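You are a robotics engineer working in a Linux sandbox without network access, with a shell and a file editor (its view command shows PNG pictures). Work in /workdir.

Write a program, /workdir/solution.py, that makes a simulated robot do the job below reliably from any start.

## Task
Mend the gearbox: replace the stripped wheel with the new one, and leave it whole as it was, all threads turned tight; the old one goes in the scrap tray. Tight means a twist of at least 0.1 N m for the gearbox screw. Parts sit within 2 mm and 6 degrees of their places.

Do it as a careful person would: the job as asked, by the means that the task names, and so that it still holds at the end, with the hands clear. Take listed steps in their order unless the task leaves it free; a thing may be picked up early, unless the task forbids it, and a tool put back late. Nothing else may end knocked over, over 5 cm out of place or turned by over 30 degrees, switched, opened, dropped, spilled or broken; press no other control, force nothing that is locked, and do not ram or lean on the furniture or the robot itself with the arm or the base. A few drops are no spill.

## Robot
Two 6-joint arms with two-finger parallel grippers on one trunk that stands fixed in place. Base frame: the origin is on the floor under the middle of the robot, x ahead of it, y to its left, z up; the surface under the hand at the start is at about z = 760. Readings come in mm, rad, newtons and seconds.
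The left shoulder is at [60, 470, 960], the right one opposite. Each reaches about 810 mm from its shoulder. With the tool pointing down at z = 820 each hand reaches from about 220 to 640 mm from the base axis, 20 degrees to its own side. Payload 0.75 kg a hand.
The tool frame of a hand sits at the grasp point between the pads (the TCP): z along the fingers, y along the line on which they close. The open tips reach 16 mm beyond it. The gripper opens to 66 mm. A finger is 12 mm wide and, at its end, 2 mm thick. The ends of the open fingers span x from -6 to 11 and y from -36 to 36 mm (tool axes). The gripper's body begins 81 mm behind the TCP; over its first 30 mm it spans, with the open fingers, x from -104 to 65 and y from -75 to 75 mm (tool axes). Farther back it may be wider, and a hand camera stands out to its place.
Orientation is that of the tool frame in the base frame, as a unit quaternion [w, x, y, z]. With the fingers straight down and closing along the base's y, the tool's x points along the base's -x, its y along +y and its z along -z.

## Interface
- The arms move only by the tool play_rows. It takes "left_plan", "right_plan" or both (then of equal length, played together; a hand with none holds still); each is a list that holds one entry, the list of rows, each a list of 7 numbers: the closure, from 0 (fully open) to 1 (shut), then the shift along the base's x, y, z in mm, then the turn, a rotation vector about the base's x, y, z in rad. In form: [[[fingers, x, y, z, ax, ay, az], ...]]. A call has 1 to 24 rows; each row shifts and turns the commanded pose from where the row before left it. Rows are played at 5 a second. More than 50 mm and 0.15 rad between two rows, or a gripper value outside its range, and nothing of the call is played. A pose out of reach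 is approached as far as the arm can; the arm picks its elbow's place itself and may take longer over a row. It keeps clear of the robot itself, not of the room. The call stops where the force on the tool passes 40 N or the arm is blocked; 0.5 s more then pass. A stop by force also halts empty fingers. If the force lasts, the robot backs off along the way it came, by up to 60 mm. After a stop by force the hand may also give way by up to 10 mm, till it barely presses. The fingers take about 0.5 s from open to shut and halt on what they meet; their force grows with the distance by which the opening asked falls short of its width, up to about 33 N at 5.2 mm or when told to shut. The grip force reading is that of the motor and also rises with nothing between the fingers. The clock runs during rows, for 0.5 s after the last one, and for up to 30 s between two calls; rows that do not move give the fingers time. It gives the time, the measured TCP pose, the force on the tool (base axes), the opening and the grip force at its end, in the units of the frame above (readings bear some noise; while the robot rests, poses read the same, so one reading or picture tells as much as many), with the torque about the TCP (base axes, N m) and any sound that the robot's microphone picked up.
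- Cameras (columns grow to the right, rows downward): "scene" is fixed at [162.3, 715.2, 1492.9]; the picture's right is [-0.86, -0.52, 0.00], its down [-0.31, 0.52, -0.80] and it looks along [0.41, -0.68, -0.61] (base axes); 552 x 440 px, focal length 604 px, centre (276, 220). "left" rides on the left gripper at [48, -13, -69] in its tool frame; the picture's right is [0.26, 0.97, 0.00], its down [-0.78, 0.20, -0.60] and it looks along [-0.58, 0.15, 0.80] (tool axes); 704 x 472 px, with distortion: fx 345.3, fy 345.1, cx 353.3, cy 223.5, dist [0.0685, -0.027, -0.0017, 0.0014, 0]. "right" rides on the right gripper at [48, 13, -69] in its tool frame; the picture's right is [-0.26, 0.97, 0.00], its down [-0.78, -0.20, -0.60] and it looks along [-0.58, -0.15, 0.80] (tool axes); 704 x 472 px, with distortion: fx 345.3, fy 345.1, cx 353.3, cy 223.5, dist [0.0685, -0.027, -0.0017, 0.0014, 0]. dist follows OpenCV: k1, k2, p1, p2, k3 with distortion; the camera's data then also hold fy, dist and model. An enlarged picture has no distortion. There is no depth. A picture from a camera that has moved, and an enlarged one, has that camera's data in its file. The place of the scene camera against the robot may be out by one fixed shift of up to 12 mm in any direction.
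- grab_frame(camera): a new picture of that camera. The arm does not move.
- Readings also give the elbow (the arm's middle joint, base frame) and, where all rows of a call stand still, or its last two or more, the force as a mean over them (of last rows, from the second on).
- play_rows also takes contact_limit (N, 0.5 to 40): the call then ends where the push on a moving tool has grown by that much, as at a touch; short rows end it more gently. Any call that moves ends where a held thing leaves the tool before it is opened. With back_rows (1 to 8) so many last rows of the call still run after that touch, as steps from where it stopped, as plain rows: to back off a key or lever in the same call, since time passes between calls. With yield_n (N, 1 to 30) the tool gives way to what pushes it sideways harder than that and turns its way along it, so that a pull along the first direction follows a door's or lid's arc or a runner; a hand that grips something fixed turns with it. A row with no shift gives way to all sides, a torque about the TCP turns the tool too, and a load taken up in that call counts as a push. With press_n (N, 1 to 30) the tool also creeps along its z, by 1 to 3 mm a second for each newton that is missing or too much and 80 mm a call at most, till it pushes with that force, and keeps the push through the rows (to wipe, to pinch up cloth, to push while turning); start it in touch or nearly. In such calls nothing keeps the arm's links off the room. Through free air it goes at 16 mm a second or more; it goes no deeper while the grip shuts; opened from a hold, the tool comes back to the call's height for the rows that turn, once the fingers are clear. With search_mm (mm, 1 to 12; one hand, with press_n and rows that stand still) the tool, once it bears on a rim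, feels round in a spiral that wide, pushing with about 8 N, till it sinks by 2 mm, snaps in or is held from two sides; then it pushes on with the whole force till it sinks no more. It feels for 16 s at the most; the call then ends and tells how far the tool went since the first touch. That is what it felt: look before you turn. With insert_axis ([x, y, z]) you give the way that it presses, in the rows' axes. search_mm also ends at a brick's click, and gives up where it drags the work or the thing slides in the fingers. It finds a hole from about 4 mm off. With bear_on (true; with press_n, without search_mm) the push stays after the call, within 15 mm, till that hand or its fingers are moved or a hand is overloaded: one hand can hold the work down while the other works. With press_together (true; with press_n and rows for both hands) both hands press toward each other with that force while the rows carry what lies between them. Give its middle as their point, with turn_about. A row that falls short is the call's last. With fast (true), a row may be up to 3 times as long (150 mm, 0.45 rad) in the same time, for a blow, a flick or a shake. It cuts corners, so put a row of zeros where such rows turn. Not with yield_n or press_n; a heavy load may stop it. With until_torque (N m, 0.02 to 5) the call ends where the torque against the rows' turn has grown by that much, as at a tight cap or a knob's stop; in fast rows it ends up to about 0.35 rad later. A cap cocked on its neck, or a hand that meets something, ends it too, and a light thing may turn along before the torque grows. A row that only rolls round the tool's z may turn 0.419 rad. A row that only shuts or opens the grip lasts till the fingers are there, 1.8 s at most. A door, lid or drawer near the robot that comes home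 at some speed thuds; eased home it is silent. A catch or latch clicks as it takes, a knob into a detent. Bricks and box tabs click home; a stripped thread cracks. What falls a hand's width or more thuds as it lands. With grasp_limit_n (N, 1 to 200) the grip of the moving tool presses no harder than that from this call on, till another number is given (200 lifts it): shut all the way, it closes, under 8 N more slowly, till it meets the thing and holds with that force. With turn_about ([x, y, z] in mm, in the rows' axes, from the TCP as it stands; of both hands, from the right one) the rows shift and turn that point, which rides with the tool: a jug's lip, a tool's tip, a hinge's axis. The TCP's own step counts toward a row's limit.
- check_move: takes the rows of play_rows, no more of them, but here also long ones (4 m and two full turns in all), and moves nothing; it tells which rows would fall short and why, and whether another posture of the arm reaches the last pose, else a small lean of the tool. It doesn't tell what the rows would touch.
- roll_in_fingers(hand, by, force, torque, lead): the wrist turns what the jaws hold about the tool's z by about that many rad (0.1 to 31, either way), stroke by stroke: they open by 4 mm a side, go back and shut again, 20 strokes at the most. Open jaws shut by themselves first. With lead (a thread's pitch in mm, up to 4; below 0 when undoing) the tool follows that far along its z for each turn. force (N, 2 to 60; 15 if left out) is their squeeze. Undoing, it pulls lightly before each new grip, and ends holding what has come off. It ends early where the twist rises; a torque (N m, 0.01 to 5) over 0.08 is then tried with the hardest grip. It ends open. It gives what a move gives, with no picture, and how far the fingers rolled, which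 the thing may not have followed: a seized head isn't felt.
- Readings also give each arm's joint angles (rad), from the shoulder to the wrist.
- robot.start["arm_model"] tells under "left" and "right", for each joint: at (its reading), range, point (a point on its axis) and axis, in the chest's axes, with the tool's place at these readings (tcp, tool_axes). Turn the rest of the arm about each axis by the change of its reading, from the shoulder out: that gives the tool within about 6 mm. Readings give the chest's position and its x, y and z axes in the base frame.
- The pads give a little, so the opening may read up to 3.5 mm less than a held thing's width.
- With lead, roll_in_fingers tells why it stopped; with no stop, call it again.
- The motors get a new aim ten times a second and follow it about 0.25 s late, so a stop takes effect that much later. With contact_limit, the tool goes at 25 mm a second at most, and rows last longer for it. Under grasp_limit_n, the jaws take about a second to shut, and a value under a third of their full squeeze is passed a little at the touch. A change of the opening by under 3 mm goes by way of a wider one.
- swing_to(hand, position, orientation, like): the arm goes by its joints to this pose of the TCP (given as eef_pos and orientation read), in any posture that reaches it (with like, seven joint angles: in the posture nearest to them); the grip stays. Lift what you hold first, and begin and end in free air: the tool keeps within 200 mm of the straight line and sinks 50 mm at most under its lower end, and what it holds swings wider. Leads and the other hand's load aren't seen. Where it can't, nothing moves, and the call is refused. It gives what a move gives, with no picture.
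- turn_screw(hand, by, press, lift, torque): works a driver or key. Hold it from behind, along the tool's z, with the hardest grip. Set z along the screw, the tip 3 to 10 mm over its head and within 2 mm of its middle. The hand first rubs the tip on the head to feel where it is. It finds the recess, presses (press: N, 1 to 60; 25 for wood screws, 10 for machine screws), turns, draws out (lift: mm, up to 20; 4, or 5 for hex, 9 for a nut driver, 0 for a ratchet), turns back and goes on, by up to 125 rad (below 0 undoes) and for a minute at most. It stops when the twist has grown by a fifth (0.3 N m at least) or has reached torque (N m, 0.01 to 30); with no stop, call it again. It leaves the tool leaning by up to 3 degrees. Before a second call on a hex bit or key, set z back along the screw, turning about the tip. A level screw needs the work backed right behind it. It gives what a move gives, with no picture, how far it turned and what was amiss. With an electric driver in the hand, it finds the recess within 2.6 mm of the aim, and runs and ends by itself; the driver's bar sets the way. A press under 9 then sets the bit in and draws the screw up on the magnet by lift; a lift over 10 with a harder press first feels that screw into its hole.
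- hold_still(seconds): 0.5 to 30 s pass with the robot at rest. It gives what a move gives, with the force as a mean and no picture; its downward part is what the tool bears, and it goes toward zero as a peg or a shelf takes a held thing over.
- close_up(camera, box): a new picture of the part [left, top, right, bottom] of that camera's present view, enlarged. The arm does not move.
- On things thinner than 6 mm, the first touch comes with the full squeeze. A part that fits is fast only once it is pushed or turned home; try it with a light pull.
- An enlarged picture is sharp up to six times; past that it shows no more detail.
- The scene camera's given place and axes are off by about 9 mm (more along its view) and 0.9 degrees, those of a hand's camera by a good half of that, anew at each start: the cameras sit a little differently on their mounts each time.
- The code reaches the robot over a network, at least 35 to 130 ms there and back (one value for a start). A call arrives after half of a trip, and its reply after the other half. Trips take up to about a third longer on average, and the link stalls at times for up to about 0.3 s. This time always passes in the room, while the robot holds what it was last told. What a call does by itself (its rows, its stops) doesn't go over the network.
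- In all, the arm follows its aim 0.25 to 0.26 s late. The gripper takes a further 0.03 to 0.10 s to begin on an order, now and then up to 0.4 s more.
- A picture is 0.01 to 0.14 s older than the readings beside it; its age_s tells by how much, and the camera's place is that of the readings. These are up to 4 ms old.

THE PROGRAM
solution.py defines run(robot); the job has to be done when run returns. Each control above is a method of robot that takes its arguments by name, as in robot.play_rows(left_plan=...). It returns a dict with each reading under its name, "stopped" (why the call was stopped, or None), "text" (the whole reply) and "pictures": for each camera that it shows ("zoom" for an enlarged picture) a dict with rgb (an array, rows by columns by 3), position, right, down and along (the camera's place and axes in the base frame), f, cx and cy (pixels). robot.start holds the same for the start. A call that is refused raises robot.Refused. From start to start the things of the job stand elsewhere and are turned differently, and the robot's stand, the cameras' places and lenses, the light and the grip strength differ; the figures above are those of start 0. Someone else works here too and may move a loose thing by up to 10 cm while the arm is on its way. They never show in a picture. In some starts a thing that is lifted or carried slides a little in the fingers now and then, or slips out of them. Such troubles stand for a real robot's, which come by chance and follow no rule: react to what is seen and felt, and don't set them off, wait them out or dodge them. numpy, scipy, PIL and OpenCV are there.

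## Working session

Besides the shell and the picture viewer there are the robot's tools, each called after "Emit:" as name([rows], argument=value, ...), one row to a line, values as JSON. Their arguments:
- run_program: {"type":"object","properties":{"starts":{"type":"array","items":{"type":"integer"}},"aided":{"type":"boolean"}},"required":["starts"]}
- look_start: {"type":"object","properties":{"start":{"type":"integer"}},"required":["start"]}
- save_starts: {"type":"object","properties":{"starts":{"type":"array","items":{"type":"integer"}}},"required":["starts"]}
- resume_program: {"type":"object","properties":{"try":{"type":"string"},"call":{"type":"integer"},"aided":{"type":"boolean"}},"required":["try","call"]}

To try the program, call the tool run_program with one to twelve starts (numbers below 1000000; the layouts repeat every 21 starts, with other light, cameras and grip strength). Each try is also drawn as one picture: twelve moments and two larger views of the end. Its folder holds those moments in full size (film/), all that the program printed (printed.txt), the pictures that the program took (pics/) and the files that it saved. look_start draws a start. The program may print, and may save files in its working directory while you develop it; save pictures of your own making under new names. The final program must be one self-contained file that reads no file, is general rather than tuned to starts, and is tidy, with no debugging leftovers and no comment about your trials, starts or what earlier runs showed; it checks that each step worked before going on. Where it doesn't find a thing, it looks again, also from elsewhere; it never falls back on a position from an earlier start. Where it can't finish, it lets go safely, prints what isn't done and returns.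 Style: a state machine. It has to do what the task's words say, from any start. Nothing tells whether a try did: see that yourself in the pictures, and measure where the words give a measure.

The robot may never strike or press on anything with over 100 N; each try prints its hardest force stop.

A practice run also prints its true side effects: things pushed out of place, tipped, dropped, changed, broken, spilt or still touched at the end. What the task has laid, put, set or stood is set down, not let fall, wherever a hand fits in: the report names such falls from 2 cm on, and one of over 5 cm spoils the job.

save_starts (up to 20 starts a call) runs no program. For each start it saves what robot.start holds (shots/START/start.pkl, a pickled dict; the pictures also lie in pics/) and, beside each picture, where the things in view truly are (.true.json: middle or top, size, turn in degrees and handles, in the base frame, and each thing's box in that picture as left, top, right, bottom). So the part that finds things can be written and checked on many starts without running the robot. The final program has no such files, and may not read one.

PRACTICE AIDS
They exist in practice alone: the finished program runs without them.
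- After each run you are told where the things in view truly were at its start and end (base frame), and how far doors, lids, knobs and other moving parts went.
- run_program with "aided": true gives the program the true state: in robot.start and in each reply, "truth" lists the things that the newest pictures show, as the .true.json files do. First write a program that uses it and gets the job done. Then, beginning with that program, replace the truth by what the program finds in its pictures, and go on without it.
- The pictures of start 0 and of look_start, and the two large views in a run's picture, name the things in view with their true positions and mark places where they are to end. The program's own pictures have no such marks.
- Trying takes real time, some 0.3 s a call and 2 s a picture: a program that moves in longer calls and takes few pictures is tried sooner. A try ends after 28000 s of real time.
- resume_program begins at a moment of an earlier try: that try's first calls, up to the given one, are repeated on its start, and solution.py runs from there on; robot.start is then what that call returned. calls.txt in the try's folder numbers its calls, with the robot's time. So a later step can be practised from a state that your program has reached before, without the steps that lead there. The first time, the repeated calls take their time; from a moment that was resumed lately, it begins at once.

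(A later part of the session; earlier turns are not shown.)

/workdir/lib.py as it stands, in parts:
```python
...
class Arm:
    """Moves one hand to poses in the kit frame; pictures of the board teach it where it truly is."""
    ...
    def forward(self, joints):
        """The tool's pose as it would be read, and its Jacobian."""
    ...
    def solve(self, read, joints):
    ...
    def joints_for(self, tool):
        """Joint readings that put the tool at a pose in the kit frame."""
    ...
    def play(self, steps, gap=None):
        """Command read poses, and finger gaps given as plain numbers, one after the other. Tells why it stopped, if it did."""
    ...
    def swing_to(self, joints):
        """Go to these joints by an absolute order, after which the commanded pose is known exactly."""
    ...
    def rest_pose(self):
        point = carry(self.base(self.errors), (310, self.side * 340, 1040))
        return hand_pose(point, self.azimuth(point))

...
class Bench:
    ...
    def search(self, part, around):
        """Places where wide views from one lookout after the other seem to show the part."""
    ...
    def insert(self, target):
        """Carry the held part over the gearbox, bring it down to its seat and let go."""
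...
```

```bash
cd /workdir; ls runs | grep ^042; for s in 23 22 30 48 27 44 36 31 33 34 38; do echo "== $s"; awk '/===== RING_ON/,/===== COVER_ON/' runs/042_start$s/dev.txt | grep -Ev 'board .* True|housing|spot' | cut -c1-170 | head -24; done
```

```text
042_start22
042_start23
042_start27
042_start30
042_start31
042_start33
042_start34
042_start36
042_start37
042_start38
042_start44
042_start48
== 23
[332 577] ===== RING_ON
[335 580]   seated thrust ring False (0.3,2.5,44.9 y54.7 t1.0) n23 s0.27 dev1.2 light T(-64,88,0 y-93 t0)
[339 585]   pick thrust ring (-64.0,88.0,-0.2 y55.0 t1.1) lean 21.4
[343 593]    down x2 miss (-0.5,-0.0,-0.6) shift (-2.3,-0.7,-0.7) F [-1.6, 3.6, 7.9] bend 1.53
[345 596]   picked gap 28.4 F [0.5, 0.3, -5.6]
[348 599]   hold thrust ring True gap 28.4 (-1.7,5.1,69.2 y54.7 t0.3) n54 s0.82 dev0.3 step (0.2,-0.2,-0.1,-0.0,-1.0,-0.0) T(-1,5,69 y-93 t0)
[356 617]    down x8 miss (-0.4,0.6,-2.3) shift () F [0.3, -0.4, 2.8] bend 0.68
[356 617] fit the thrust ring: the left hand does not get down to its place
[360 620]   hold thrust ring True gap 28.4 (-62.3,88.4,73.0 y55.2 t0.2) n52 s0.79 dev0.1 step (0.1,-0.0,-0.2,0.0,-0.6,-0.0) T(-62,89,73 y-92 t0)
[362 625]    down x2 miss (-1.9,-0.1,0.4) shift (-2.7,-1.3,0.4) F [1.3, -1.3, 2.5] bend 1.52
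[364 627]   lowered -0.4 (-64.8,86.8,0.0 y55.2 t0.6) F [-0.6, 0.6, 6.4] gap 28.4
[364 627]   release thrust ring (-64.8,86.8,0.0 y55.2 t0.6)
[367 631] ===== RING_ON
[371 636]   seated thrust ring False (-0.4,2.6,39.5 y54.7 t0.4) n26 s0.30 dev1.3 light T(-64,87,0 y-92 t0)
[375 641]   pick thrust ring (-64.6,86.9,-0.2 y55.2 t0.9) lean 21.6
[379 649]    down x2 miss (-0.6,-0.2,-0.5) shift (-2.3,-0.4,-0.7) F [0.0, 2.8, 5.4] bend 1.53
[381 653]   picked gap 28.6 F [0.4, -0.2, -5.5]
[384 655]   hold thrust ring True gap 28.6 (-1.6,5.2,71.4 y54.8 t0.2) n47 s0.70 dev0.4 step (-0.0,-0.2,0.2,0.2,-0.8,-0.2) T(-1,5,72 y-92 t0)
[392 673]    down x8 miss (0.7,0.5,-0.8) shift () F [-2.5, 3.8, 2.0] bend 0.70
[392 673] fit the thrust ring: the left hand does not get down to its place
[396 677]   hold thrust ring True gap 28.6 (-63.9,86.9,73.9 y54.6 t0.1) n55 s0.82 dev0.1 step (0.1,0.0,0.0,-0.1,-0.5,0.0) T(-64,88,74 y-92 t0)
[397 679]    down x1 miss (-1.6,-0.9,-0.4) shift (-0.5,-0.3,-0.1) F [0.0, -1.5, 2.8] bend 1.53
[399 681]   lowered -0.2 (-64.4,88.4,-0.4 y54.5 t0.0) F [-2.9, 4.0, 7.4] gap 28.6
[399 681]   release thrust ring (-64.4,88.4,-0.4 y54.5 t0.0)
== 22
[323 548] ===== RING_ON
[326 551]   seated thrust ring False (0.0,1.3,41.8 y55.2 t1.0) n33 s0.38 dev0.7 light T(-64,88,0 y-91 t0)
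[330 556]   pick thrust ring (-63.6,87.7,-0.2 y55.4 t0.5) lean 17.0
[333 562]    down x1 miss (0.0,-0.5,-0.7) shift (0.0,-0.1,-0.2) F [-1.6, 3.7, 6.5] bend 1.58
[335 566]   picked gap 28.5 F [-1.4, 0.2, -5.5]
[338 568]   hold thrust ring True gap 28.5 (-3.7,1.8,71.6 y54.9 t0.5) n54 s0.79 dev0.4 step (0.3,-0.1,0.1,-0.4,-0.6,0.3) T(-3,2,71 y-90 t0)
[346 585]    down x8 miss (-0.3,0.8,-0.6) shift () F [-0.5, 2.2, 1.9] bend 0.75
[346 585] fit the thrust ring: the left hand does not get down to its place
[350 589]   hold thrust ring True gap 28.3 (-64.0,86.8,75.8 y55.3 t2.3) n39 s0.76 dev0.5 step (0.2,-0.1,-0.1,-0.3,-2.4,0.2) T(-64,88,75 y-89 t2)
[351 591]    down x1 miss (-1.1,-1.2,1.7) shift (-0.3,-0.4,0.5) F [3.1, -1.3, 3.2] bend 1.54
[353 593]   lowered -0.6 (-64.2,87.6,-0.0 y55.7 t0.3) F [-4.9, 8.3, 6.5] gap 28.3
[353 593]   release thrust ring (-64.2,87.6,-0.0 y55.7 t0.3)
[356 596] ===== RING_ON
[360 601]   seated thrust ring False (0.4,1.5,42.1 y55.2 t0.6) n30 s0.35 dev0.8 light T(-64,88,0 y-89 t0)
[364 607]   pick thrust ring (-64.1,87.7,-0.2 y55.8 t0.8) lean 16.8
[367 612]    down x1 miss (-1.6,-0.2,-0.7) shift (-0.5,-0.1,-0.2) F [1.0, -0.2, 4.0] bend 1.57
[369 616]   picked gap 28.4 F [0.5, -0.6, -5.9]
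[372 618]   hold thrust ring True gap 28.4 (-2.0,2.1,72.0 y55.0 t0.5) n55 s0.79 dev0.3 step (-0.1,-0.1,0.1,-0.2,-0.9,0.2) T(-2,2,72 y-89 t0)
[376 627]    down x4 miss (-0.0,0.5,1.4) shift (1.3,-2.7,5.8) F [-5.7, 11.3, 0.5] bend 0.73
[379 629]   hold thrust ring True gap 28.4 (2.5,-1.4,71.2 y55.1 t0.5) n55 s0.79 dev0.0 step (0.0,-0.0,-0.0,0.0,-0.0,-0.0) T(3,-2,71 y-89 t0)
[382 636]    down x3 miss (-0.5,1.1,1.0) shift (0.9,-2.3,4.2) F [-8.7, 13.2, -0.2] bend 0.73
[385 638]   hold thrust ring True gap 28.4 (0.9,1.5,64.7 y55.2 t0.5) n57 s0.81 dev0.1 step (-0.0,0.0,-0.0,0.1,-0.7,-0.0) T(1,2,64 y-89 t1)
[389 647]    down x4 miss (0.3,0.3,0.3) shift (0.4,-2.2,5.1) F [-1.4, 3.2, 2.3] bend 0.70
[392 649]   hold thrust ring True gap 28.4 (1.0,-0.4,66.6 y55.1 t0.4) n53 s0.76 dev0.3 step (0.0,0.0,-0.1,-0.3,-0.3,0.2) T(1,0,67 y-89 t0)
== 30
[345 562] ===== RING_ON
[348 565]   seated thrust ring False (-0.2,0.9,43.6 y56.0 t0.2) n26 s0.30 dev0.7 light T(56,100,0 y-91 t0)
[352 570]   pick thrust ring (55.5,99.5,-0.2 y66.0 t0.4) lean 9.6
[355 575]    down x1 miss (0.6,0.8,-0.8) shift (0.2,0.2,-0.2) F [0.1, -0.1, 8.0] bend 1.48
[357 578]   picked gap 28.7 F [0.3, -0.1, -4.7]
[360 580]   hold thrust ring True gap 28.7 (0.2,-2.1,74.9 y55.9 t0.8) n58 s0.83 dev0.2 step (0.1,0.0,-0.3,-0.1,-0.7,0.0) T(0,-2,75 y-102 t1)
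[362 584]    down x2 miss (0.5,-0.8,-0.5) shift (0.4,0.5,0.4) F [1.3, -1.3, 2.3] bend 1.25
[365 586]   hold thrust ring True gap 28.6 (-1.2,4.1,66.9 y56.1 t1.1) n57 s0.81 dev0.1 step (-0.0,0.0,0.1,-0.1,0.2,0.0) T(-1,4,66 y-101 t1)
[372 602]    down x7 miss (0.4,0.1,1.0) shift (1.9,-0.8,1.3) F [-1.8, 1.8, 1.8] bend 1.25
[375 604]   hold thrust ring True gap 28.6 (-0.9,1.4,65.8 y56.1 t0.6) n59 s0.84 dev0.1 step (0.0,0.0,-0.0,-0.1,0.1,0.1) T(-1,1,66 y-102 t1)
[378 610]    down x3 miss (-0.9,0.2,-0.7) shift (2.7,-1.4,2.6) F [-0.8, 1.6, 2.3] bend 1.24
[381 612]   hold thrust ring True gap 28.6 (-0.5,1.1,65.7 y56.4 t0.6) n59 s0.84 dev0.0 step (0.0,-0.0,0.0,0.0,0.1,-0.0) T(-1,1,65 y-101 t1)
[389 630]    down x8 miss (-1.1,-0.7,-0.9) shift () F [1.5, -0.6, 2.6] bend 1.26
[389 630] fit the thrust ring: the left hand does not get down to its place
[393 634]   hold thrust ring True gap 28.6 (55.4,100.3,69.3 y56.4 t0.5) n58 s0.83 dev0.1 step (-0.0,-0.0,-0.0,-0.1,-0.3,0.0) T(55,100,69 y-101 t1)
[394 635]    down x1 miss (-1.6,1.3,1.1) shift (-0.5,0.4,0.3) F [-0.3, 1.4, 2.8] bend 1.46
[396 637]   lowered -0.1 (54.5,100.5,0.2 y56.1 t0.3) F [-0.6, 0.8, 6.6] gap 28.6
[396 637]   release thrust ring (54.5,100.5,0.2 y56.1 t0.3)
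[399 641] ===== RING_ON
[403 644]   seated thrust ring False (-0.0,0.3,44.0 y56.1 t0.4) n36 s0.42 dev0.8 light T(55,101,0 y-102 t0)
[407 649]   pick thrust ring (54.8,100.8,-0.1 y66.2 t0.3) lean 9.7
[410 654]    down x1 miss (1.4,-0.3,-0.8) shift (0.4,-0.1,-0.3) F [-0.3, 1.4, 5.5] bend 1.49
[412 657]   picked gap 28.4 F [-0.6, 1.1, -5.6]
[415 659]   hold thrust ring True gap 28.4 (-1.0,-1.1,68.3 y55.9 t0.7) n46 s0.66 dev1.1 step (-2.7,0.3,1.4,-0.0,-0.8,-0.1) T(-2,0,69 y-112 t1)
== 48
[321 541] ===== RING_ON
[324 544]   seated thrust ring False (-0.4,2.8,42.4 y54.8 t0.4) n23 s0.27 dev0.3 light T(-63,88,0 y-90 t0)
[328 549]   pick thrust ring (-62.7,87.9,-0.3 y55.1 t0.9) lean 21.6
[331 555]    down x1 miss (-1.2,-0.3,-0.6) shift (-0.3,-0.1,-0.2) F [0.1, -0.7, 2.9] bend 1.50
[333 558]   picked gap 28.6 F [0.2, 0.1, -5.0]
[336 560]   hold thrust ring True gap 28.6 (2.3,5.7,73.0 y55.2 t0.6) n54 s0.79 dev0.2 step (0.0,0.0,-0.0,0.1,-0.8,-0.0) T(2,6,73 y-89 t1)
[340 569]    down x4 miss (0.2,-0.2,1.3) shift (-0.3,-2.6,4.2) F [3.0, -3.7, 1.6] bend 0.63
[343 571]   hold thrust ring True gap 28.6 (-0.1,4.4,69.3 y55.0 t1.0) n56 s0.84 dev0.2 step (-0.0,0.0,-0.1,-0.2,-0.2,0.2) T(0,4,69 y-90 t1)
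[348 582]    down x5 miss (0.3,-0.9,0.1) shift (0.3,-2.3,3.2) F [-2.2, 2.8, 1.8] bend 0.62
[351 584]   hold thrust ring True gap 28.6 (1.4,2.1,68.2 y55.1 t0.6) n57 s0.83 dev0.2 step (0.0,-0.0,-0.0,-0.1,-1.1,0.1) T(1,2,68 y-89 t1)
[357 597]    down x6 miss (-0.3,0.2,-0.2) shift (-0.2,-2.8,4.6) F [-2.6, 5.2, 2.2] bend 0.52
[360 600]   hold thrust ring True gap 28.6 (0.6,2.2,69.4 y54.9 t2.4) n41 s0.82 dev0.6 step (0.0,-0.0,-0.1,-0.2,-3.0,0.1) T(0,2,69 y-89 t2)
[368 618]    down x8 miss (1.5,-3.9,1.4) shift () F [1.5, -0.9, 2.8] bend 0.33
[368 618] fit the thrust ring: the left hand does not get down to its place
[372 621]   hold thrust ring True gap 28.5 (-61.2,87.9,69.9 y55.1 t9.1) n33 s0.82 dev1.9 step (-1.4,0.5,-0.1,-0.0,-9.6,0.1) T(-63,90,64 y-85 t17)
[373 624]    down x1 miss (-0.4,-2.0,1.7) shift (-0.1,-0.6,0.5) F [-2.3, 1.8, 2.3] bend 1.21
[375 626]   lowered -1.0 (-63.7,87.2,-0.5 y55.4 t0.2) F [0.6, -0.4, 4.6] gap 28.5
[375 626]   release thrust ring (-63.7,87.2,-0.5 y55.4 t0.2)
[378 630] ===== RING_ON
[382 634]   seated thrust ring False (-0.1,2.5,42.1 y54.9 t0.9) n26 s0.30 dev0.5 light T(-65,89,0 y-83 t0)
[386 639]   pick thrust ring (-65.2,88.7,-0.3 y55.8 t1.1) lean 21.4
[389 645]    down x1 miss (-1.7,0.5,-0.7) shift (-0.5,0.2,-0.2) F [0.0, -1.2, 3.1] bend 1.50
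[391 648]   picked gap 28.2 F [-0.7, -2.3, -5.0]
[394 651]   hold thrust ring True gap 28.2 (-0.8,1.9,74.4 y55.2 t1.5) n52 s0.88 dev0.4 step (-0.2,0.1,-0.0,0.2,-1.7,-0.1) T(-1,2,75 y-83 t1)
== 27
[320 553] ===== RING_ON
[323 556]   seated thrust ring False (-0.1,3.1,39.6 y54.8 t0.2) n26 s0.30 dev1.0 light T(-63,88,0 y-84 t0)
[327 562]   pick thrust ring (-62.1,86.8,-0.2 y55.3 t0.8) lean 21.7
[330 568]    down x1 miss (-0.7,0.3,-0.3) shift (-0.2,0.1,-0.1) F [-0.6, 1.5, 5.7] bend 1.49
[332 571]   picked gap 28.2 F [1.8, -1.1, -6.8]
[335 573]   hold thrust ring True gap 28.2 (0.6,4.7,72.7 y54.7 t0.7) n54 s0.78 dev0.4 step (0.2,-0.1,-0.1,-0.3,-1.2,0.2) T(1,4,73 y-84 t1)
[342 589]    down x7 miss (-0.2,-0.6,-0.8) shift (0.8,-1.2,2.7) F [0.7, 0.1, 2.8] bend 0.60
[343 590]   release thrust ring (-0.7,3.3,50.7 y54.7 t0.7)
[349 597]   seated thrust ring True (-0.0,2.5,42.4 y54.9 t0.3) n66 s0.77 dev0.6 brass T(0,3,42 y-82 t0)
[349 597] ===== COVER_ON
== 44
[301 522] ===== RING_ON
[304 525]   seated thrust ring False (-0.4,3.2,39.2 y54.7 t0.6) n27 s0.31 dev1.2 light T(-63,89,0 y-91 t0)
[308 530]   pick thrust ring (-63.2,88.6,-0.2 y54.9 t0.6) lean 21.9
[311 536]    down x1 miss (0.2,-0.2,-0.6) shift (0.1,-0.1,-0.2) F [1.3, -0.6, 2.8] bend 1.53
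[313 539]   picked gap 28.5 F [0.7, 0.3, -5.3]
[316 541]   hold thrust ring True gap 28.5 (1.0,1.6,74.6 y54.7 t0.8) n51 s0.76 dev0.4 step (-0.6,-0.1,0.5,0.2,-0.8,-0.2) T(2,1,75 y-91 t1)
[321 552]    down x5 miss (-1.0,0.4,-0.2) shift (0.2,-2.1,2.5) F [2.6, -3.4, 3.6] bend 0.68
[324 554]   hold thrust ring True gap 28.5 (1.5,3.0,72.1 y54.7 t0.5) n52 s0.78 dev0.2 step (0.1,-0.0,-0.2,-0.1,-1.0,0.0) T(2,3,72 y-91 t0)
[326 558]    down x2 miss (0.1,-0.6,0.0) shift (-0.1,-1.6,1.0) F [2.4, -1.7, 3.0] bend 0.65
[327 559]   release thrust ring (-0.8,3.3,50.7 y54.5 t0.7)
[333 565]   seated thrust ring True (-0.1,2.3,42.4 y54.8 t0.5) n60 s0.70 dev0.5 brass T(0,3,42 y-90 t0)
[333 565] ===== COVER_ON
== 36
[381 618] ===== RING_ON
[384 621]   seated thrust ring False (-2.3,0.6,38.0 y56.1 t0.1) n39 s0.45 dev1.5 light T(55,100,0 y-90 t0)
[388 626]   pick thrust ring (55.0,100.0,-0.2 y66.8 t0.7) lean 9.3
[391 632]    down x1 miss (-1.2,-1.4,-0.9) shift (-0.4,-0.4,-0.3) F [-2.5, 2.6, 7.1] bend 1.62
[393 635]   picked gap 28.5 F [-0.2, -0.6, -5.7]
[396 637]   hold thrust ring True gap 28.5 (-3.6,0.9,74.9 y55.6 t2.3) n44 s0.85 dev1.6 step (-0.2,-0.1,-1.2,-1.7,-1.4,0.6) T(-4,1,74 y-103 t3)
[398 641]    down x2 miss (-1.0,0.3,0.1) shift (-0.7,-0.6,1.2) F [2.3, 0.1, 2.8] bend 1.45
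[399 642]   release thrust ring (-1.6,-0.1,51.1 y56.2 t0.1)
[405 648]   seated thrust ring True (-1.9,0.4,42.7 y56.1 t0.5) n69 s0.80 dev0.4 brass T(-2,0,42 y-102 t0)
[405 648] ===== COVER_ON
== 31
[340 548] ===== RING_ON
[343 552]   seated thrust ring False (0.9,-0.7,43.8 y55.0 t0.4) n29 s0.34 dev0.6 light T(51,101,0 y-90 t0)
[347 556]   pick thrust ring (50.8,101.3,-0.1 y66.0 t0.4) lean 9.8
[350 562]    down x1 miss (0.3,-0.8,-0.9) shift (0.1,-0.2,-0.3) F [0.7, 1.7, 6.3] bend 1.40
[352 564]   picked gap 28.2 F [-0.5, 1.0, -6.0]
[355 567]   hold thrust ring True gap 28.2 (-2.1,-1.6,74.5 y55.0 t0.8) n51 s0.77 dev0.6 step (-0.1,0.1,-0.4,0.6,-0.3,-0.2) T(-2,-2,74 y-102 t1)
[359 575]    down x4 miss (0.2,-0.1,1.9) shift (0.6,-1.5,2.1) F [-4.6, 5.1, 0.7] bend 1.21
[362 577]   hold thrust ring True gap 28.2 (1.2,-2.0,71.8 y55.3 t0.5) n57 s0.85 dev0.2 step (0.0,-0.0,-0.0,0.3,0.1,-0.1) T(1,-2,72 y-102 t0)
[364 582]    down x2 miss (0.2,-0.5,-1.1) shift (-0.8,-0.4,0.3) F [1.7, -1.3, 2.3] bend 1.23
[365 583]   release thrust ring (0.8,-0.4,50.4 y55.2 t0.1)
[371 588]   seated thrust ring True (1.0,-0.4,42.2 y54.8 t0.6) n50 s0.59 dev0.5 brass T(1,-1,42 y-102 t0)
[371 588] ===== COVER_ON
== 33
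[356 584] ===== RING_ON
[359 587]   seated thrust ring False (0.4,-0.4,44.5 y55.4 t0.9) n25 s0.32 dev1.1 light T(-64,86,0 y-89 t0)
[363 592]   pick thrust ring (-64.3,86.5,-0.2 y55.9 t0.7) lean 9.4
[366 598]    down x1 miss (-0.2,-0.4,-1.0) shift (-0.1,-0.1,-0.3) F [-0.6, 2.4, 12.4] bend 2.11
[368 601]   picked gap 28.6 F [-1.0, 1.8, -5.6]
[371 603]   hold thrust ring True gap 28.6 (-0.2,2.8,73.3 y55.7 t0.8) n45 s0.69 dev0.8 step (-0.0,-0.4,-1.1,-0.5,-0.5,0.1) T(1,3,72 y-87 t4)
[373 608]    down x2 miss (0.5,-0.4,0.9) shift (0.6,-1.4,2.4) F [1.5, -1.1, 3.2] bend 1.60
[376 610]   hold thrust ring True gap 28.6 (0.5,-0.9,70.6 y55.2 t1.0) n41 s0.62 dev0.9 step (-0.0,0.1,-0.2,-0.9,-0.5,0.3) T(1,-1,70 y-87 t4)
[378 614]    down x2 miss (0.4,-0.2,1.4) shift (0.6,-0.9,2.5) F [1.5, -0.9, 3.5] bend 1.59
[379 615]   release thrust ring (0.2,-0.8,49.6 y55.5 t0.4)
[385 621]   seated thrust ring True (0.2,-0.8,42.1 y55.5 t0.6) n69 s0.80 dev0.5 brass T(0,-1,42 y-87 t0)
[385 621] ===== COVER_ON
== 34
[368 649] ===== RING_ON
[371 652]   seated thrust ring False (0.8,0.7,42.1 y55.0 t0.8) n35 s0.41 dev0.8 light T(-64,87,0 y-91 t0)
[375 658]   pick thrust ring (-64.0,86.7,-0.2 y55.3 t0.7) lean 9.3
[378 664]    down x1 miss (1.5,0.4,-0.3) shift (0.5,0.1,-0.1) F [1.0, 0.4, 7.0] bend 1.84
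[380 668]   picked gap 28.5 F [-0.7, 0.9, -5.6]
[383 670]   hold thrust ring True gap 28.5 (-0.9,3.3,71.5 y55.3 t0.7) n52 s0.79 dev0.6 step (-0.1,-0.0,-0.1,0.6,-0.7,-0.2) T(0,2,72 y-91 t1)
[386 676]    down x3 miss (0.5,-0.1,0.1) shift (1.8,-0.3,3.1) F [1.4, -0.9, 2.7] bend 1.22
[387 678]   release thrust ring (0.9,-0.2,50.7 y54.9 t0.2)
[393 683]   seated thrust ring True (0.5,0.8,42.0 y54.8 t0.5) n71 s0.83 dev0.8 brass T(0,1,42 y-90 t0)
[393 683] ===== COVER_ON
== 38
[365 563] ===== RING_ON
[368 566]   seated thrust ring False (-1.1,-1.7,43.4 y56.3 t0.5) n32 s0.37 dev0.9 light T(56,99,0 y-90 t0)
[372 570]   pick thrust ring (55.8,99.0,-0.2 y71.1 t0.6) lean 9.4
[375 576]    down x1 miss (2.4,1.2,-0.7) shift (0.7,0.4,-0.2) F [-1.5, 2.9, 10.1] bend 1.82
[377 580] STOP play_rows: stopped in row 7 (left hand): the held thing left the tool; the commanded pose is now the measured one
[377 580] fit the thrust ring: the left arm was stopped: stopped in row 7 (left hand): the held thing left the tool; the commanded pose is now the measured one
[378 581] ===== RING_ON
[382 585]   seated thrust ring False (-1.5,-1.8,43.3 y56.3 t0.4) n30 s0.35 dev0.5 light T(52,98,0 y-97 t0)
[386 589]   pick thrust ring (52.3,98.3,-0.2 y70.2 t0.4) lean 9.6
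[389 595]    down x1 miss (1.2,0.4,-0.7) shift (0.4,0.1,-0.2) F [-2.3, 2.9, 10.6] bend 1.83
[391 598]   picked gap 28.4 F [0.3, -0.8, -5.1]
[394 600]   hold thrust ring True gap 28.4 (-3.2,-0.7,70.1 y56.1 t1.1) n58 s0.88 dev1.0 step (-0.4,0.0,-0.5,1.0,-0.5,-0.4) T(-3,-1,69 y-112 t1)
[397 606]    down x3 miss (0.2,-0.8,-0.6) shift (0.9,0.1,1.9) F [0.8, -0.3, 4.5] bend 1.63
[398 607]   release thrust ring (-1.6,-1.6,49.7 y55.8 t0.6)
[404 613]   seated thrust ring True (-1.4,-1.8,41.8 y56.4 t0.5) n59 s0.69 dev0.6 brass T(-2,-2,42 y-112 t0)
[404 613] ===== COVER_ON
```

```bash
cd /workdir; cat an3.py; cat cmdq.py | head -60; python3 an3.py 042_start23 left 346 357
```

```text
import pickle,sys,numpy as np
np.set_printoptions(precision=2,suppress=True,linewidth=200)
run,h,a,b=sys.argv[1],sys.argv[2],int(sys.argv[3]),int(sys.argv[4])
for n,name,k,r in pickle.load(open(f'runs/{run}/log.pkl','rb')):
    if a<=n<=b and h+'_eef_pos' in r:
        rows=k.get(h+'_plan',[[]])[0]
        s=np.sum(rows,axis=0)[1:4] if rows else ''
        print(n,name,len(rows),s,'pos',r[h+'_eef_pos'],'F',r[h+'_wrist_force'],'gap',r[h+'_finger_gap'],'j',r[h+'_joint angles'],r.get('stopped') or '')
import sys
from viz import *
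run,name,lo,hi=sys.argv[1],sys.argv[2],int(sys.argv[3]),int(sys.argv[4])
S=pickle.load(open(f'runs/{run}/states.pkl','rb')); log={l[0]:l for l in pickle.load(open(f'runs/{run}/log.pkl','rb'))}
prev=None
for n in sorted(S):
    if not lo<=n<=hi or n not in log or log[n][1] not in('play_rows','swing_to') or (log[n][1]=='play_rows' and name+'_plan' not in log[n][2]): continue
    a=pickle.loads(S[n]).arms[name]; c=a.solve(a.aim,a.joints)
    rows=np.array(log[n][2][name+'_plan'][0]) if log[n][1]=='play_rows' else np.zeros((1,7))
    extra=[l for l in log[n][3]['text'].split('\n') if not l.startswith(('left_','right_','chest','time_s','truth'))]
    print(n,len(rows),'q',np.round(a.joints[1:3],3),'dq',np.round((a.joints-prev)*1e3) if prev is not None else '','cmd-q',np.round((c-a.joints)*1e3,1),'lead',np.round(a.lead[:,1:3].T.ravel()*1e3),'tipz %.1f'%carry(a.tool,(3,0,16))[2],' '.join(extra)[:100])
    prev=a.joints
346 swing_to 0  pos [388.5, 27.7, 863.2] F [-1.5, 2.0, 0.4] gap 28.4 j [0.934, 0.555, 0.0, 1.482, -0.009, 0.726, -0.014] 
347 play_rows 4 [ 64.82 -83.23   0.67] pos [451.8, -55.4, 860.5] F [-11.5, 14.7, -0.3] gap 28.4 j [0.93, 0.969, 0.0, 0.723, -0.002, 1.058, -0.031] 
349 play_rows 6 [ -2.24  -0.62 -23.08] pos [454.6, -54.5, 843.1] F [-5.7, 7.7, 2.0] gap 28.4 j [0.925, 1.004, 0.0, 0.709, 0.002, 1.049, -0.033] 
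350 play_rows 8 [-0.6  -2.07  2.1 ] pos [455.3, -55.9, 845.9] F [-3.8, 6.4, 1.5] gap 28.4 j [0.927, 1.005, 0.0, 0.698, -0.002, 1.052, -0.035] 
351 play_rows 8 [-1.   -1.13  1.38] pos [453.4, -56.0, 843.6] F [-9.5, 15.3, 1.6] gap 28.4 j [0.93, 1.025, 0.0, 0.663, -0.003, 1.086, -0.024] 
352 play_rows 8 [ 0.13 -0.89  1.5 ] pos [455.1, -58.3, 850.9] F [-2.2, 2.4, 2.7] gap 28.4 j [0.93, 1.019, 0.0, 0.651, -0.003, 1.087, -0.023] 
353 play_rows 8 [-0.57  0.23 -1.09] pos [453.4, -58.3, 844.7] F [-11.7, 16.1, -0.3] gap 28.4 j [0.932, 1.025, 0.0, 0.661, -0.007, 1.08, -0.023] 
354 play_rows 8 [0.1  0.12 1.2 ] pos [454.7, -58.9, 849.2] F [-8.5, 11.8, 0.6] gap 28.4 j [0.93, 1.021, 0.0, 0.654, -0.003, 1.082, -0.024] 
355 play_rows 8 [-0.33  0.33 -0.3 ] pos [452.7, -57.8, 846.6] F [-11.2, 15.8, 0.2] gap 28.4 j [0.932, 1.019, 0.0, 0.665, -0.003, 1.082, -0.023] 
356 play_rows 8 [ 0.31 -0.    0.49] pos [453.9, -58.3, 850.6] F [0.3, -0.4, 2.8] gap 28.4 j [0.93, 1.009, 0.0, 0.675, -0.003, 1.07, -0.023] 
357 play_rows 3 [ 5.98  2.03 32.95] pos [454.2, -56.3, 860.7] F [-3.2, 3.2, -4.1] gap 28.4 j [0.929, 1.009, 0.0, 0.637, -0.003, 1.122, -0.024] 
```

```bash
cd /workdir; cat st.py; for s in 27 48 23; do echo "== $s"; grep -E 'land|down x|screw|=====' runs/042_start$s/dev.txt | grep -v 'T(' | grep -B2 -E 'no hold|does not get' | cut -c1-160 | head -40; done
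```

```text
import sys,re
# compact screw log: one line a stroke
for run in sys.argv[1:]:
    print('--',run); cur=''
    for l in open(f'runs/{run}/dev.txt'):
        n=l.split()[0][1:]
        if ' land ' in l:
            m=re.search(r'land (x\S+) miss (\S+) shift (\S+) F (\[.*?\]) gap (\S+) bend (\S+)',l); cur=f'{m[1]} {m[2]} s{m[3]} F{m[4].replace(" ","")} b{m[6]}'
        elif ' stroke ' in l:
            m=re.search(r'stroke (\S+) (?:0.05 )?(\w).* gap (\S+) (\S+) grip \S+ end (\S+) F (\[.*?\])',l); print(n,cur,'|',m[1],m[2],m[3],m[4],m[5],m[6].replace(' ',''),end=' ')
        elif ' ncc ' in l: print('ncc',l.split()[3],*[f'{z}y{y}' for z,y in re.findall(r'T\(\S+?,\S+?,(\d+) y(\S+)',l)])
        elif any(k in l for k in (' rise ',' screw ','STOP',' the ',' a screw','two views')): print('\n'+l.strip()[:130])
== 27
[406 694]    down x2 miss (-0.0,-0.5,-2.0) shift (-1.3,-1.4,-5.1) F [2.4, 2.1, 3.0] bend 0.72
[408 697]    land x9 miss (-0.1,-4.5,-17.7) shift (-1.3,-1.4,-5.1) F [9.9, 10.1, -4.4] gap 21.8 bend 0.70
[408 697] turn the screws tight: the fingers get no hold of a screw's head
--
[494 844]    land x2 miss (0.6,-2.4,-2.4) shift (0.7,0.6,-2.2) F [-13.0, -15.2, 3.7] gap 9.4 bend 0.61
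[507 865]    land x7 miss (0.2,0.1,-16.9) shift (0.4,-0.1,-3.4) F [11.8, 13.5, -2.4] gap 21.6 bend 0.59
[507 865] turn the screws tight: the fingers get no hold of a screw's head
== 48
[84 162]    land x1 miss (0.4,0.1,-2.2) shift (0.0,1.3,1.1) F [-13.5, -15.1, 3.9] gap 10.0 bend 0.63
[99 199]    land x9 miss (-1.6,0.4,-17.0) shift (0.3,1.8,2.4) F [12.6, 12.2, -2.9] gap 21.8 bend 0.61
[99 199] undo the screws: the fingers get no hold of a screw's head
--
[549 901]    down x2 miss (0.7,-0.9,0.6) shift (1.7,2.9,3.3) F [-5.9, -7.4, 2.2] bend 0.57
[554 909]    land x8 miss (-0.8,-1.1,-14.7) shift (1.5,2.8,3.4) F [16.1, 17.4, -1.8] gap 21.7 bend 0.57
[554 909] turn the screws tight: the fingers get no hold of a screw's head
--
[625 1008]    land x4 miss (1.6,-1.0,-2.0) shift (1.0,2.9,2.1) F [0.7, 1.8, 7.7] gap 9.3 bend 0.55
[638 1028]    land x7 miss (1.5,1.0,-14.5) shift (1.5,3.0,2.7) F [8.2, 8.9, -3.0] gap 22.0 bend 0.57
[638 1028] turn the screws tight: the fingers get no hold of a screw's head
--
[691 1104]    land x4 miss (0.6,-1.3,-2.4) shift (1.1,2.5,1.6) F [0.0, 1.3, 8.2] gap 9.3 bend 0.57
[704 1126]    land x7 miss (1.5,4.4,-9.9) shift (0.7,2.1,1.6) F [0.2, -1.4, -5.3] gap 22.3 bend 0.57
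[704 1126] turn the screws tight: the fingers get no hold of a screw's head
== 23
[52 106]    down x8 miss (-0.5,-1.2,2.5) shift () F [1.3, -0.2, 6.2] bend 0.59
[52 106]    land x6 miss (-0.5,-1.2,-1.5) shift (0.0,0.0,0.0) F [1.3, -0.2, 6.2] gap 22.0 bend 0.59
[52 106] undo the screws: the right hand does not get down to its place
```

```bash
cd /workdir; cat > an5.py <<'E'
import sys,re,glob,collections
for d in sorted(glob.glob(f'runs/{sys.argv[1]}_start*')):
    st=None; out=collections.defaultdict(list); lands=collections.Counter()
    for l in open(d+'/dev.txt'):
        m=re.search(r'===== (\w+)',l)
        if m: st=m.group(1)
        m=re.search(r'down x(\d+)',l)
        if m and 'SCREWS' not in st: out[st].append(m.group(1))
        m=re.search(r'land x(-?\d+)',l)
        if m: lands[int(m.group(1))]+=1
    print(d[-7:],' '.join(f"{k[:7]}:{''.join(v)}" for k,v in out.items()),'| lands',sorted(lands.items()))
E
python3 an5.py 042
```

```text
start22 COVER_O:11 RING_OF:31 SCRAP_W:21 WHEEL_O:1835 RING_ON:18114345128118112 COVER_O:27 | lands [(1, 36), (2, 4), (3, 3), (4, 2), (6, 2), (7, 1)]
start23 COVER_O:31 RING_OF:41 SCRAP_W:32 WHEEL_O:23 RING_ON:282281882821581 | lands [(1, 11), (2, 2), (3, 1), (5, 2), (6, 1)]
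start27 COVER_O:32 RING_OF:11 SCRAP_W:22 WHEEL_O:14 RING_ON:17 COVER_O:15 | lands [(1, 37), (2, 8), (3, 1), (4, 4), (6, 1), (7, 2), (9, 1)]
start30 COVER_O:12 RING_OF:12 SCRAP_W:11 WHEEL_O:16 RING_ON:12738114 COVER_O:16 | lands [(1, 35), (2, 12), (3, 4), (4, 2), (6, 1)]
start31 COVER_O:22 RING_OF:11 SCRAP_W:12 WHEEL_O:11 RING_ON:142 COVER_O:1114 | lands [(1, 43), (2, 14), (3, 3), (4, 2), (7, 1)]
start33 COVER_O:21 RING_OF:11 SCRAP_W:11 WHEEL_O:13 RING_ON:122 COVER_O:13 | lands [(1, 61), (2, 5), (3, 1)]
start34 COVER_O:221 RING_OF:11 SCRAP_W:11 WHEEL_O:124 RING_ON:13 COVER_O:12 | lands [(1, 47), (2, 8), (3, 2)]
start36 COVER_O:21 RING_OF:21 SCRAP_W:11 WHEEL_O:34 RING_ON:12 COVER_O:11 | lands [(1, 56), (2, 11), (3, 1), (4, 1)]
start37 COVER_O:11 RING_OF:11 SCRAP_W:11 WHEEL_O:12 RING_ON:1222 COVER_O:1 | lands [(1, 22), (2, 2)]
start38 COVER_O:11 RING_OF:121 SCRAP_W:21 WHEEL_O:227 RING_ON:113 COVER_O:13 | lands [(1, 46), (2, 12), (3, 1), (4, 1), (5, 1)]
start44 COVER_O:22 RING_OF:31 SCRAP_W:11 WHEEL_O:14 RING_ON:152 COVER_O:33 | lands [(1, 33), (2, 10), (3, 3), (4, 3), (5, 1)]
start48 COVER_O:11 RING_OF:31 SCRAP_W:22 WHEEL_O:16 RING_ON:145681128112 COVER_O:17 | lands [(1, 42), (2, 5), (4, 9), (5, 1), (7, 4), (8, 2), (9, 1)]
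```

```bash
cd /workdir; cat > solution.py <<'E'
import sys; sys.path.insert(0,'/workdir')
from lib import *
def run(robot):
    np.set_printoptions(precision=1,suppress=True,linewidth=250)
    a=Arm(robot,'left'); b=Arm(robot,'right')
    b.swing_to(b.joints_for(b.rest_pose()))
    odd=int(abs(robot.start['left_eef_pos'][0])*10)%2
    for q in ([0.93,0.80,0.65,0.0,1.15,0.0],[0.85,0.5,1.4,0,1.0,0.5]):
        q=np.array(q); a.swing_to(q); a.swing_to(a.joints)
        c=a.solve(a.aim,a.joints); print('posture',a.joints*1e3,a.read[:3,3],'slack',(c-a.joints)*1e3)
        for j,d,n in ((1,3,10),(2,3,10),(0,1.5,8),(3,1.2,8),(4,1.2,8)):
            q0=a.joints.copy(); c0=c.copy(); out=[]
            for s in [1]*n+[-1]*int(n*1.8):
                c[j]+=s*d*1e-3; a.play([a.forward(c)[0]]); out.append((c[j]-q0[j],a.joints[j]-q0[j]))
            out=np.array(out).T*1e3; print('joint',j); print(' c',out[0]); print(' q',out[1]); print(' others',(a.joints-q0)*1e3)
            c[j]=a.joints[j]+a.lead.mean(axis=0)[j]; a.play([a.forward(c)[0]])
E
```

```text
(no output)
```

Emit:
run_program(starts=[23,48])

```text
start 23: the program ran to its end; ended at 212 s after 259 calls; force stops 0; side effects: none; picture: runs/043_start23/film.png
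truly, at the start (base frame, mm): wheel middle [447.0, 164.0, 786.0], turned 82.0 degrees; gearbox cover middle [455.0, -60.0, 824.0], turned -125.0 degrees; gearbox screw middle [487.0, -15.0, 812.0], turned -90.0 degrees; gearbox screw middle [424.0, -105.0, 812.0], turned -90.0 degrees; scrap top [550.0, -330.0, 776.0], turned -90.0 degrees; yellow stubby screwdriver middle [425.0, -311.0, 820.0], turned 96.0 degrees; spare wiper motor middle [473.0, -119.0, 802.0], turned -90.0 degrees; gearbox kit board middle [495.0, -80.0, 784.0], turned -90.0 degrees; scrap tray middle [550.0, -330.0, 785.0], turned -90.0 degrees; red motor switch middle [688.0, -310.0, 878.0], turned to 12.0 degrees (shut -12.0, open 12.0); black switch box middle [688.0, -310.0, 865.0], turned -90.0 degrees; red battery lead middle [743.0, -150.0, 880.0]; red supply lead middle [700.0, -450.0, 861.0]
truly, at the end (base frame, mm): wheel middle [447.0, 164.0, 786.0], turned 82.0 degrees; gearbox cover middle [455.0, -60.0, 824.0], turned -125.0 degrees; gearbox screw middle [487.0, -15.0, 812.0], turned -90.0 degrees; gearbox screw middle [424.0, -105.0, 812.0], turned -90.0 degrees; scrap top [550.0, -330.0, 776.0], turned -90.0 degrees; gearbox kit board middle [495.0, -80.0, 784.0], turned -90.0 degrees; spare wiper motor middle [473.0, -119.0, 802.0], turned -90.0 degrees; yellow stubby screwdriver middle [425.0, -311.0, 820.0], turned 96.0 degrees; scrap tray middle [550.0, -330.0, 785.0], turned -90.0 degrees; gearbox leaflet middle [766.0, 210.0, 893.0], turned -98.0 degrees; red battery lead middle [743.0, -150.0, 880.0]; red motor switch middle [688.0, -310.0, 878.0], turned to 12.0 degrees (shut -12.0, open 12.0); black switch box middle [688.0, -310.0, 865.0], turned -90.0 degrees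; red supply lead middle [700.0, -450.0, 861.0]
truly, parts that move: red motor switch turns from -12 (shut) to 12 (open) degrees: 12 at the start, 12 to 12 on the way, 12 at the end
0.2  0.1  0.3  2.1  3.8  4.4  5.2  8.6  8.6  8.7  8.4  8.6  7.7  6.6  4.   3.8  2.8  2.7  0.4 -0.8 -1.7 -3.3]
 others [-3.3  1.5 -9.4 -2.9  8.7  0.3]
joint 3
 c [ 3.   4.2  5.4  6.6  7.8  9.  10.2 11.4 10.2  9.   7.8  6.6  5.4  4.2  3.   1.8  0.6 -0.6 -1.8 -3.  -4.2 -5.4]
 q [-0.  -0.2  4.7  4.7  4.7  4.7  4.7  4.7  4.7  4.7  4.7  4.7  4.7  4.8  4.8  4.8  4.8  5.1 -0.1 -2.2 -2.2 -2.2]
 others [ -0.2   0.7 -13.6  -2.2  12.3   1.6]
joint 4
 c [-16.  -14.8 -13.6 -12.4 -11.2 -10.   -8.8  -7.6  -8.8 -10.  -11.2 -12.4 -13.6 -14.8 -16.  -17.2 -18.4 -19.6 -20.8 -22.  -23.2 -24.4]
 q [ -0.   -1.8  -3.8  -4.   -9.3  -9.   -2.1  -5.2  -5.6  -5.7  -3.8  -3.8   4.9   9.9   6.8   6.8  -1.5  -1.7  -3.1  -1.8 -18.5 -16.3]
 others [  0.2   4.4  10.6   0.2 -16.3   0.1]
posture [ 854.3  515.4 1391.5   -1.9 1005.3  497.3] [407.3  71.8 898.3] slack [ -0.6 -17.7 -10.1  -0.3  -4.7  -1.4]
joint 1
 c [-14.7 -11.7  -8.7  -5.7  -2.7   0.3   3.3   6.3   9.3  12.3   9.3   6.3   3.3   0.3  -2.7  -5.7  -8.7 -11.7 -14.7 -17.7 -20.7 -23.7 -26.7 -29.7 -32.7 -35.7 -38.7 -41.7]
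 q [ 0.   0.2  1.5  1.5  3.1  9.9 13.1 13.4 16.8 18.5 18.7 18.8 18.9 19.3 19.3 19.4 19.4 18.9 18.6 17.4 16.5 11.6 11.3  9.3  1.1  0.9 -0.4 -5.3]
 others [-0.6 -5.3 -3.2  2.  -0.1 -0.4]
joint 2
 c [ -3.4  -0.4   2.6   5.6   8.6  11.6  14.6  17.6  20.6  23.6  20.6  17.6  14.6  11.6   8.6   5.6   2.6  -0.4  -3.4  -6.4  -9.4 -12.4 -15.4 -18.4 -21.4 -24.4 -27.4 -30.4]
 q [  0.4   3.    8.9   8.7  11.8  17.4  17.5  22.3  28.8  29.4  29.1  29.   27.7  27.   23.9  15.1  15.2  12.   10.2   9.7   5.6  -3.7  -5.8  -6.9  -7.1 -12.9 -17.9 -20.3]
 others [ -0.2  -0.4 -20.3  -2.1   0.9   0.1]
joint 0
 c [ 1.6  3.1  4.6  6.1  7.6  9.1 10.6 12.1 10.6  9.1  7.6  6.1  4.6  3.1  1.6  0.1 -1.4 -2.9 -4.4 -5.9 -7.4 -8.9]
 q [ 0.   0.   0.   1.1  1.9  3.2  4.5  6.   6.1  6.1  6.2  6.1  6.1  6.1  5.4  4.9  1.9  1.7 -1.1 -1.3 -3.7 -4. ]
 others [-4.  -0.3 -0.4  1.6  2.9 -5. ]
joint 3
 c [-1.   0.2  1.4  2.6  3.8  5.   6.2  7.4  6.2  5.   3.8  2.6  1.4  0.2 -1.  -2.2 -3.4 -4.6 -5.8 -7.  -8.2 -9.4]
 q [ 0.  -0.  -0.  -0.2 -0.2 -0.2  0.2  0.2  0.2  0.2  0.2  0.2  0.2  0.2 -0.1 -0.1 -0.1  0.1  0.1 -7.1 -7.1 -7.1]
 others [-0.1  0.2 -2.2 -7.1  1.8  3.8]
joint 4
 c [ -5.   -3.8  -2.6  -1.4  -0.2   1.    2.2   3.4   2.2   1.   -0.2  -1.4  -2.6  -3.8  -5.   -6.2  -7.4  -8.6  -9.8 -11.  -12.2 -13.4]
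 q [ 0.   0.  -0.  -0.1 -0.  -0.2 -0.1  7.4  5.7  5.7  5.7  0.5  0.5  0.   0.1  0.1  0.5 -4.6 -4.6 -4.6 -4.6 -4.7]
 others [-1.1  0.4  0.3  4.3 -4.7  0.2]

start 48: the program ran to its end; ended at 200 s after 259 calls; force stops 0; side effects: none; picture: runs/043_start48/film.png
truly, at the start (base frame, mm): wheel middle [448.0, 145.0, 786.0], turned -11.0 degrees; gearbox cover middle [455.0, -60.0, 824.0], turned -125.0 degrees; gearbox screw middle [487.0, -15.0, 812.0], turned -90.0 degrees; gearbox screw middle [424.0, -105.0, 812.0], turned -90.0 degrees; scrap top [550.0, -330.0, 776.0], turned -90.0 degrees; yellow stubby screwdriver middle [425.0, -311.0, 820.0], turned 96.0 degrees; spare wiper motor middle [473.0, -119.0, 802.0], turned -90.0 degrees; gearbox kit board middle [495.0, -80.0, 784.0], turned -90.0 degrees; scrap tray middle [550.0, -330.0, 785.0], turned -90.0 degrees; red motor switch middle [688.0, -311.0, 878.0], turned to 12.0 degrees (shut -12.0, open 12.0); black switch box middle [688.0, -310.0, 865.0], turned -90.0 degrees; red battery lead middle [743.0, -150.0, 880.0]
truly, at the end (base frame, mm): wheel middle [448.0, 145.0, 786.0], turned -11.0 degrees; gearbox cover middle [455.0, -60.0, 824.0], turned -125.0 degrees; gearbox screw middle [424.0, -105.0, 812.0], turned -90.0 degrees; scrap top [550.0, -330.0, 776.0], turned -90.0 degrees; gearbox kit board middle [495.0, -80.0, 784.0], turned -90.0 degrees; spare wiper motor middle [473.0, -119.0, 802.0], turned -90.0 degrees; yellow stubby screwdriver middle [425.0, -311.0, 820.0], turned 96.0 degrees; scrap tray middle [550.0, -330.0, 785.0], turned -90.0 degrees; gearbox leaflet middle [751.0, 216.0, 893.0], turned -87.0 degrees; red battery lead middle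 [743.0, -150.0, 880.0]; red motor switch middle [688.0, -311.0, 878.0], turned to 12.0 degrees (shut -12.0, open 12.0); black switch box middle [688.0, -310.0, 865.0], turned -90.0 degrees; red supply lead middle [700.0, -450.0, 861.0]
truly, parts that move: red motor switch turns from -12 (shut) to 12 (open) degrees: 12 at the start, 12 to 12 on the way, 12 at the end
5.9  7.4  8.9 10.4 11.9 10.4  8.9  7.4  5.9  4.4  2.9  1.4 -0.1 -1.6 -3.1 -4.6 -6.1 -7.6 -9.1]
 q [ 0.1  0.1  0.1  2.9  3.5  3.7  6.5  7.5  7.9  8.1  8.2  7.9  7.9  8.   7.6  4.6  3.4  2.3  1.2 -1.2 -3.  -4.4]
 others [-4.4  1.2 -5.6  0.2  1.4 -0.1]
joint 3
 c [ 1.6  2.8  4.   5.2  6.4  7.6  8.8 10.   8.8  7.6  6.4  5.2  4.   2.8  1.6  0.4 -0.8 -2.  -3.2 -4.4 -5.6 -6.8]
 q [0.  0.  0.2 9.1 9.1 9.1 9.1 9.  9.  9.  8.9 8.9 9.  9.  9.  2.1 2.  2.  2.  2.1 2.1 2.1]
 others [-0.7 -0.3 -3.   2.1  6.1 -0.1]
joint 4
 c [ 2.7  3.9  5.1  6.3  7.5  8.7  9.9 11.1  9.9  8.7  7.5  6.3  5.1  3.9  2.7  1.5  0.3 -0.9 -2.1 -3.3 -4.5 -5.7]
 q [ 0.  18.8 21.7 18.6 17.3 14.8 14.8 14.9 14.6 14.9 15.  14.9 17.1 23.6 24.  23.9  4.9  4.9  6.3  6.3 11.9 12.2]
 others [ -0.5   5.5 -19.6   3.6  12.2   0.3]
posture [ 851.9  515.3 1395.     3.1 1000.1  489.9] [407.7  72.1 897.6] slack [ -0.9 -18.  -11.6  -1.1   0.9  -1.7]
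joint 1
 c [-15. -12.  -9.  -6.  -3.  -0.   3.   6.   9.  12.   9.   6.   3.  -0.  -3.  -6.  -9. -12. -15. -18. -21. -24. -27. -30. -33. -36. -39. -42.]
 q [ 0.   0.1  0.1  3.3  5.1  6.4 11.3 13.8 15.6 19.4 20.6 20.6 20.7 20.7 21.1 20.4 20.3 20.1 19.7 17.1 16.6  8.3  7.   4.9  3.1  0.4 -3.4 -5.4]
 others [-0.3 -5.4 -3.7 -0.9  4.  -0.8]
joint 2
 c [ -4.8  -1.8   1.2   4.2   7.2  10.2  13.2  16.2  19.2  22.2  19.2  16.2  13.2  10.2   7.2   4.2   1.2  -1.8  -4.8  -7.8 -10.8 -13.8 -16.8 -19.8 -22.8 -25.8 -28.8 -31.8]
 q [  1.2   1.8   2.8  11.8  12.2  14.   17.   25.5  25.9  28.4  29.5  28.1  28.2  24.2  21.2  18.8  12.2  11.9   7.1   7.    6.5   0.2  -0.5  -5.2  -9.1 -10.7 -12.  -17. ]
 others [ -0.5  -1.  -17.   -0.4   4.7  -0.5]
joint 0
 c [ 1.3  2.8  4.3  5.8  7.3  8.8 10.3 11.8 10.3  8.8  7.3  5.8  4.3  2.8  1.3 -0.2 -1.7 -3.2 -4.7 -6.2 -7.7 -9.2]
 q [-0.   0.3  0.4  0.8  2.2  2.7  3.5  5.4  5.4  5.5  5.7  5.7  5.7  5.6  3.8  3.6  1.7  1.  -1.1 -3.2 -3.7 -5.8]
 others [-5.8  0.2  0.5  3.  -1.7 -4.6]
joint 3
 c [ -1.7  -0.5   0.7   1.9   3.1   4.3   5.5   6.7   5.5   4.3   3.1   1.9   0.7  -0.5  -1.7  -2.9  -4.1  -5.3  -6.5  -7.7  -8.9 -10.1]
 q [ 0.  -0.  -0.  -0.   4.3  5.1  5.   5.   5.   5.2  5.2  5.2  2.1  2.1  2.1  2.1  2.1  2.1 -4.7 -4.7 -4.8 -8.3]
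 others [-0.7 -0.1 -0.1 -8.3 -4.   2.2]
joint 4
 c [ 4.4  5.6  6.8  8.   9.2 10.4 11.6 12.8 11.6 10.4  9.2  8.   6.8  5.6  4.4  3.2  2.   0.8 -0.4 -1.6 -2.8 -4. ]
 q [ 0.   0.   8.9  8.9  8.9  8.9  7.4 15.8 16.  10.9 10.9 12.7 15.7 16.1 16.  11.1 10.9 10.9 10.9 -2.7 -3.  -2.9]
 others [ 0.1  1.1 -4.1  0.4 -2.9 -0. ]
```

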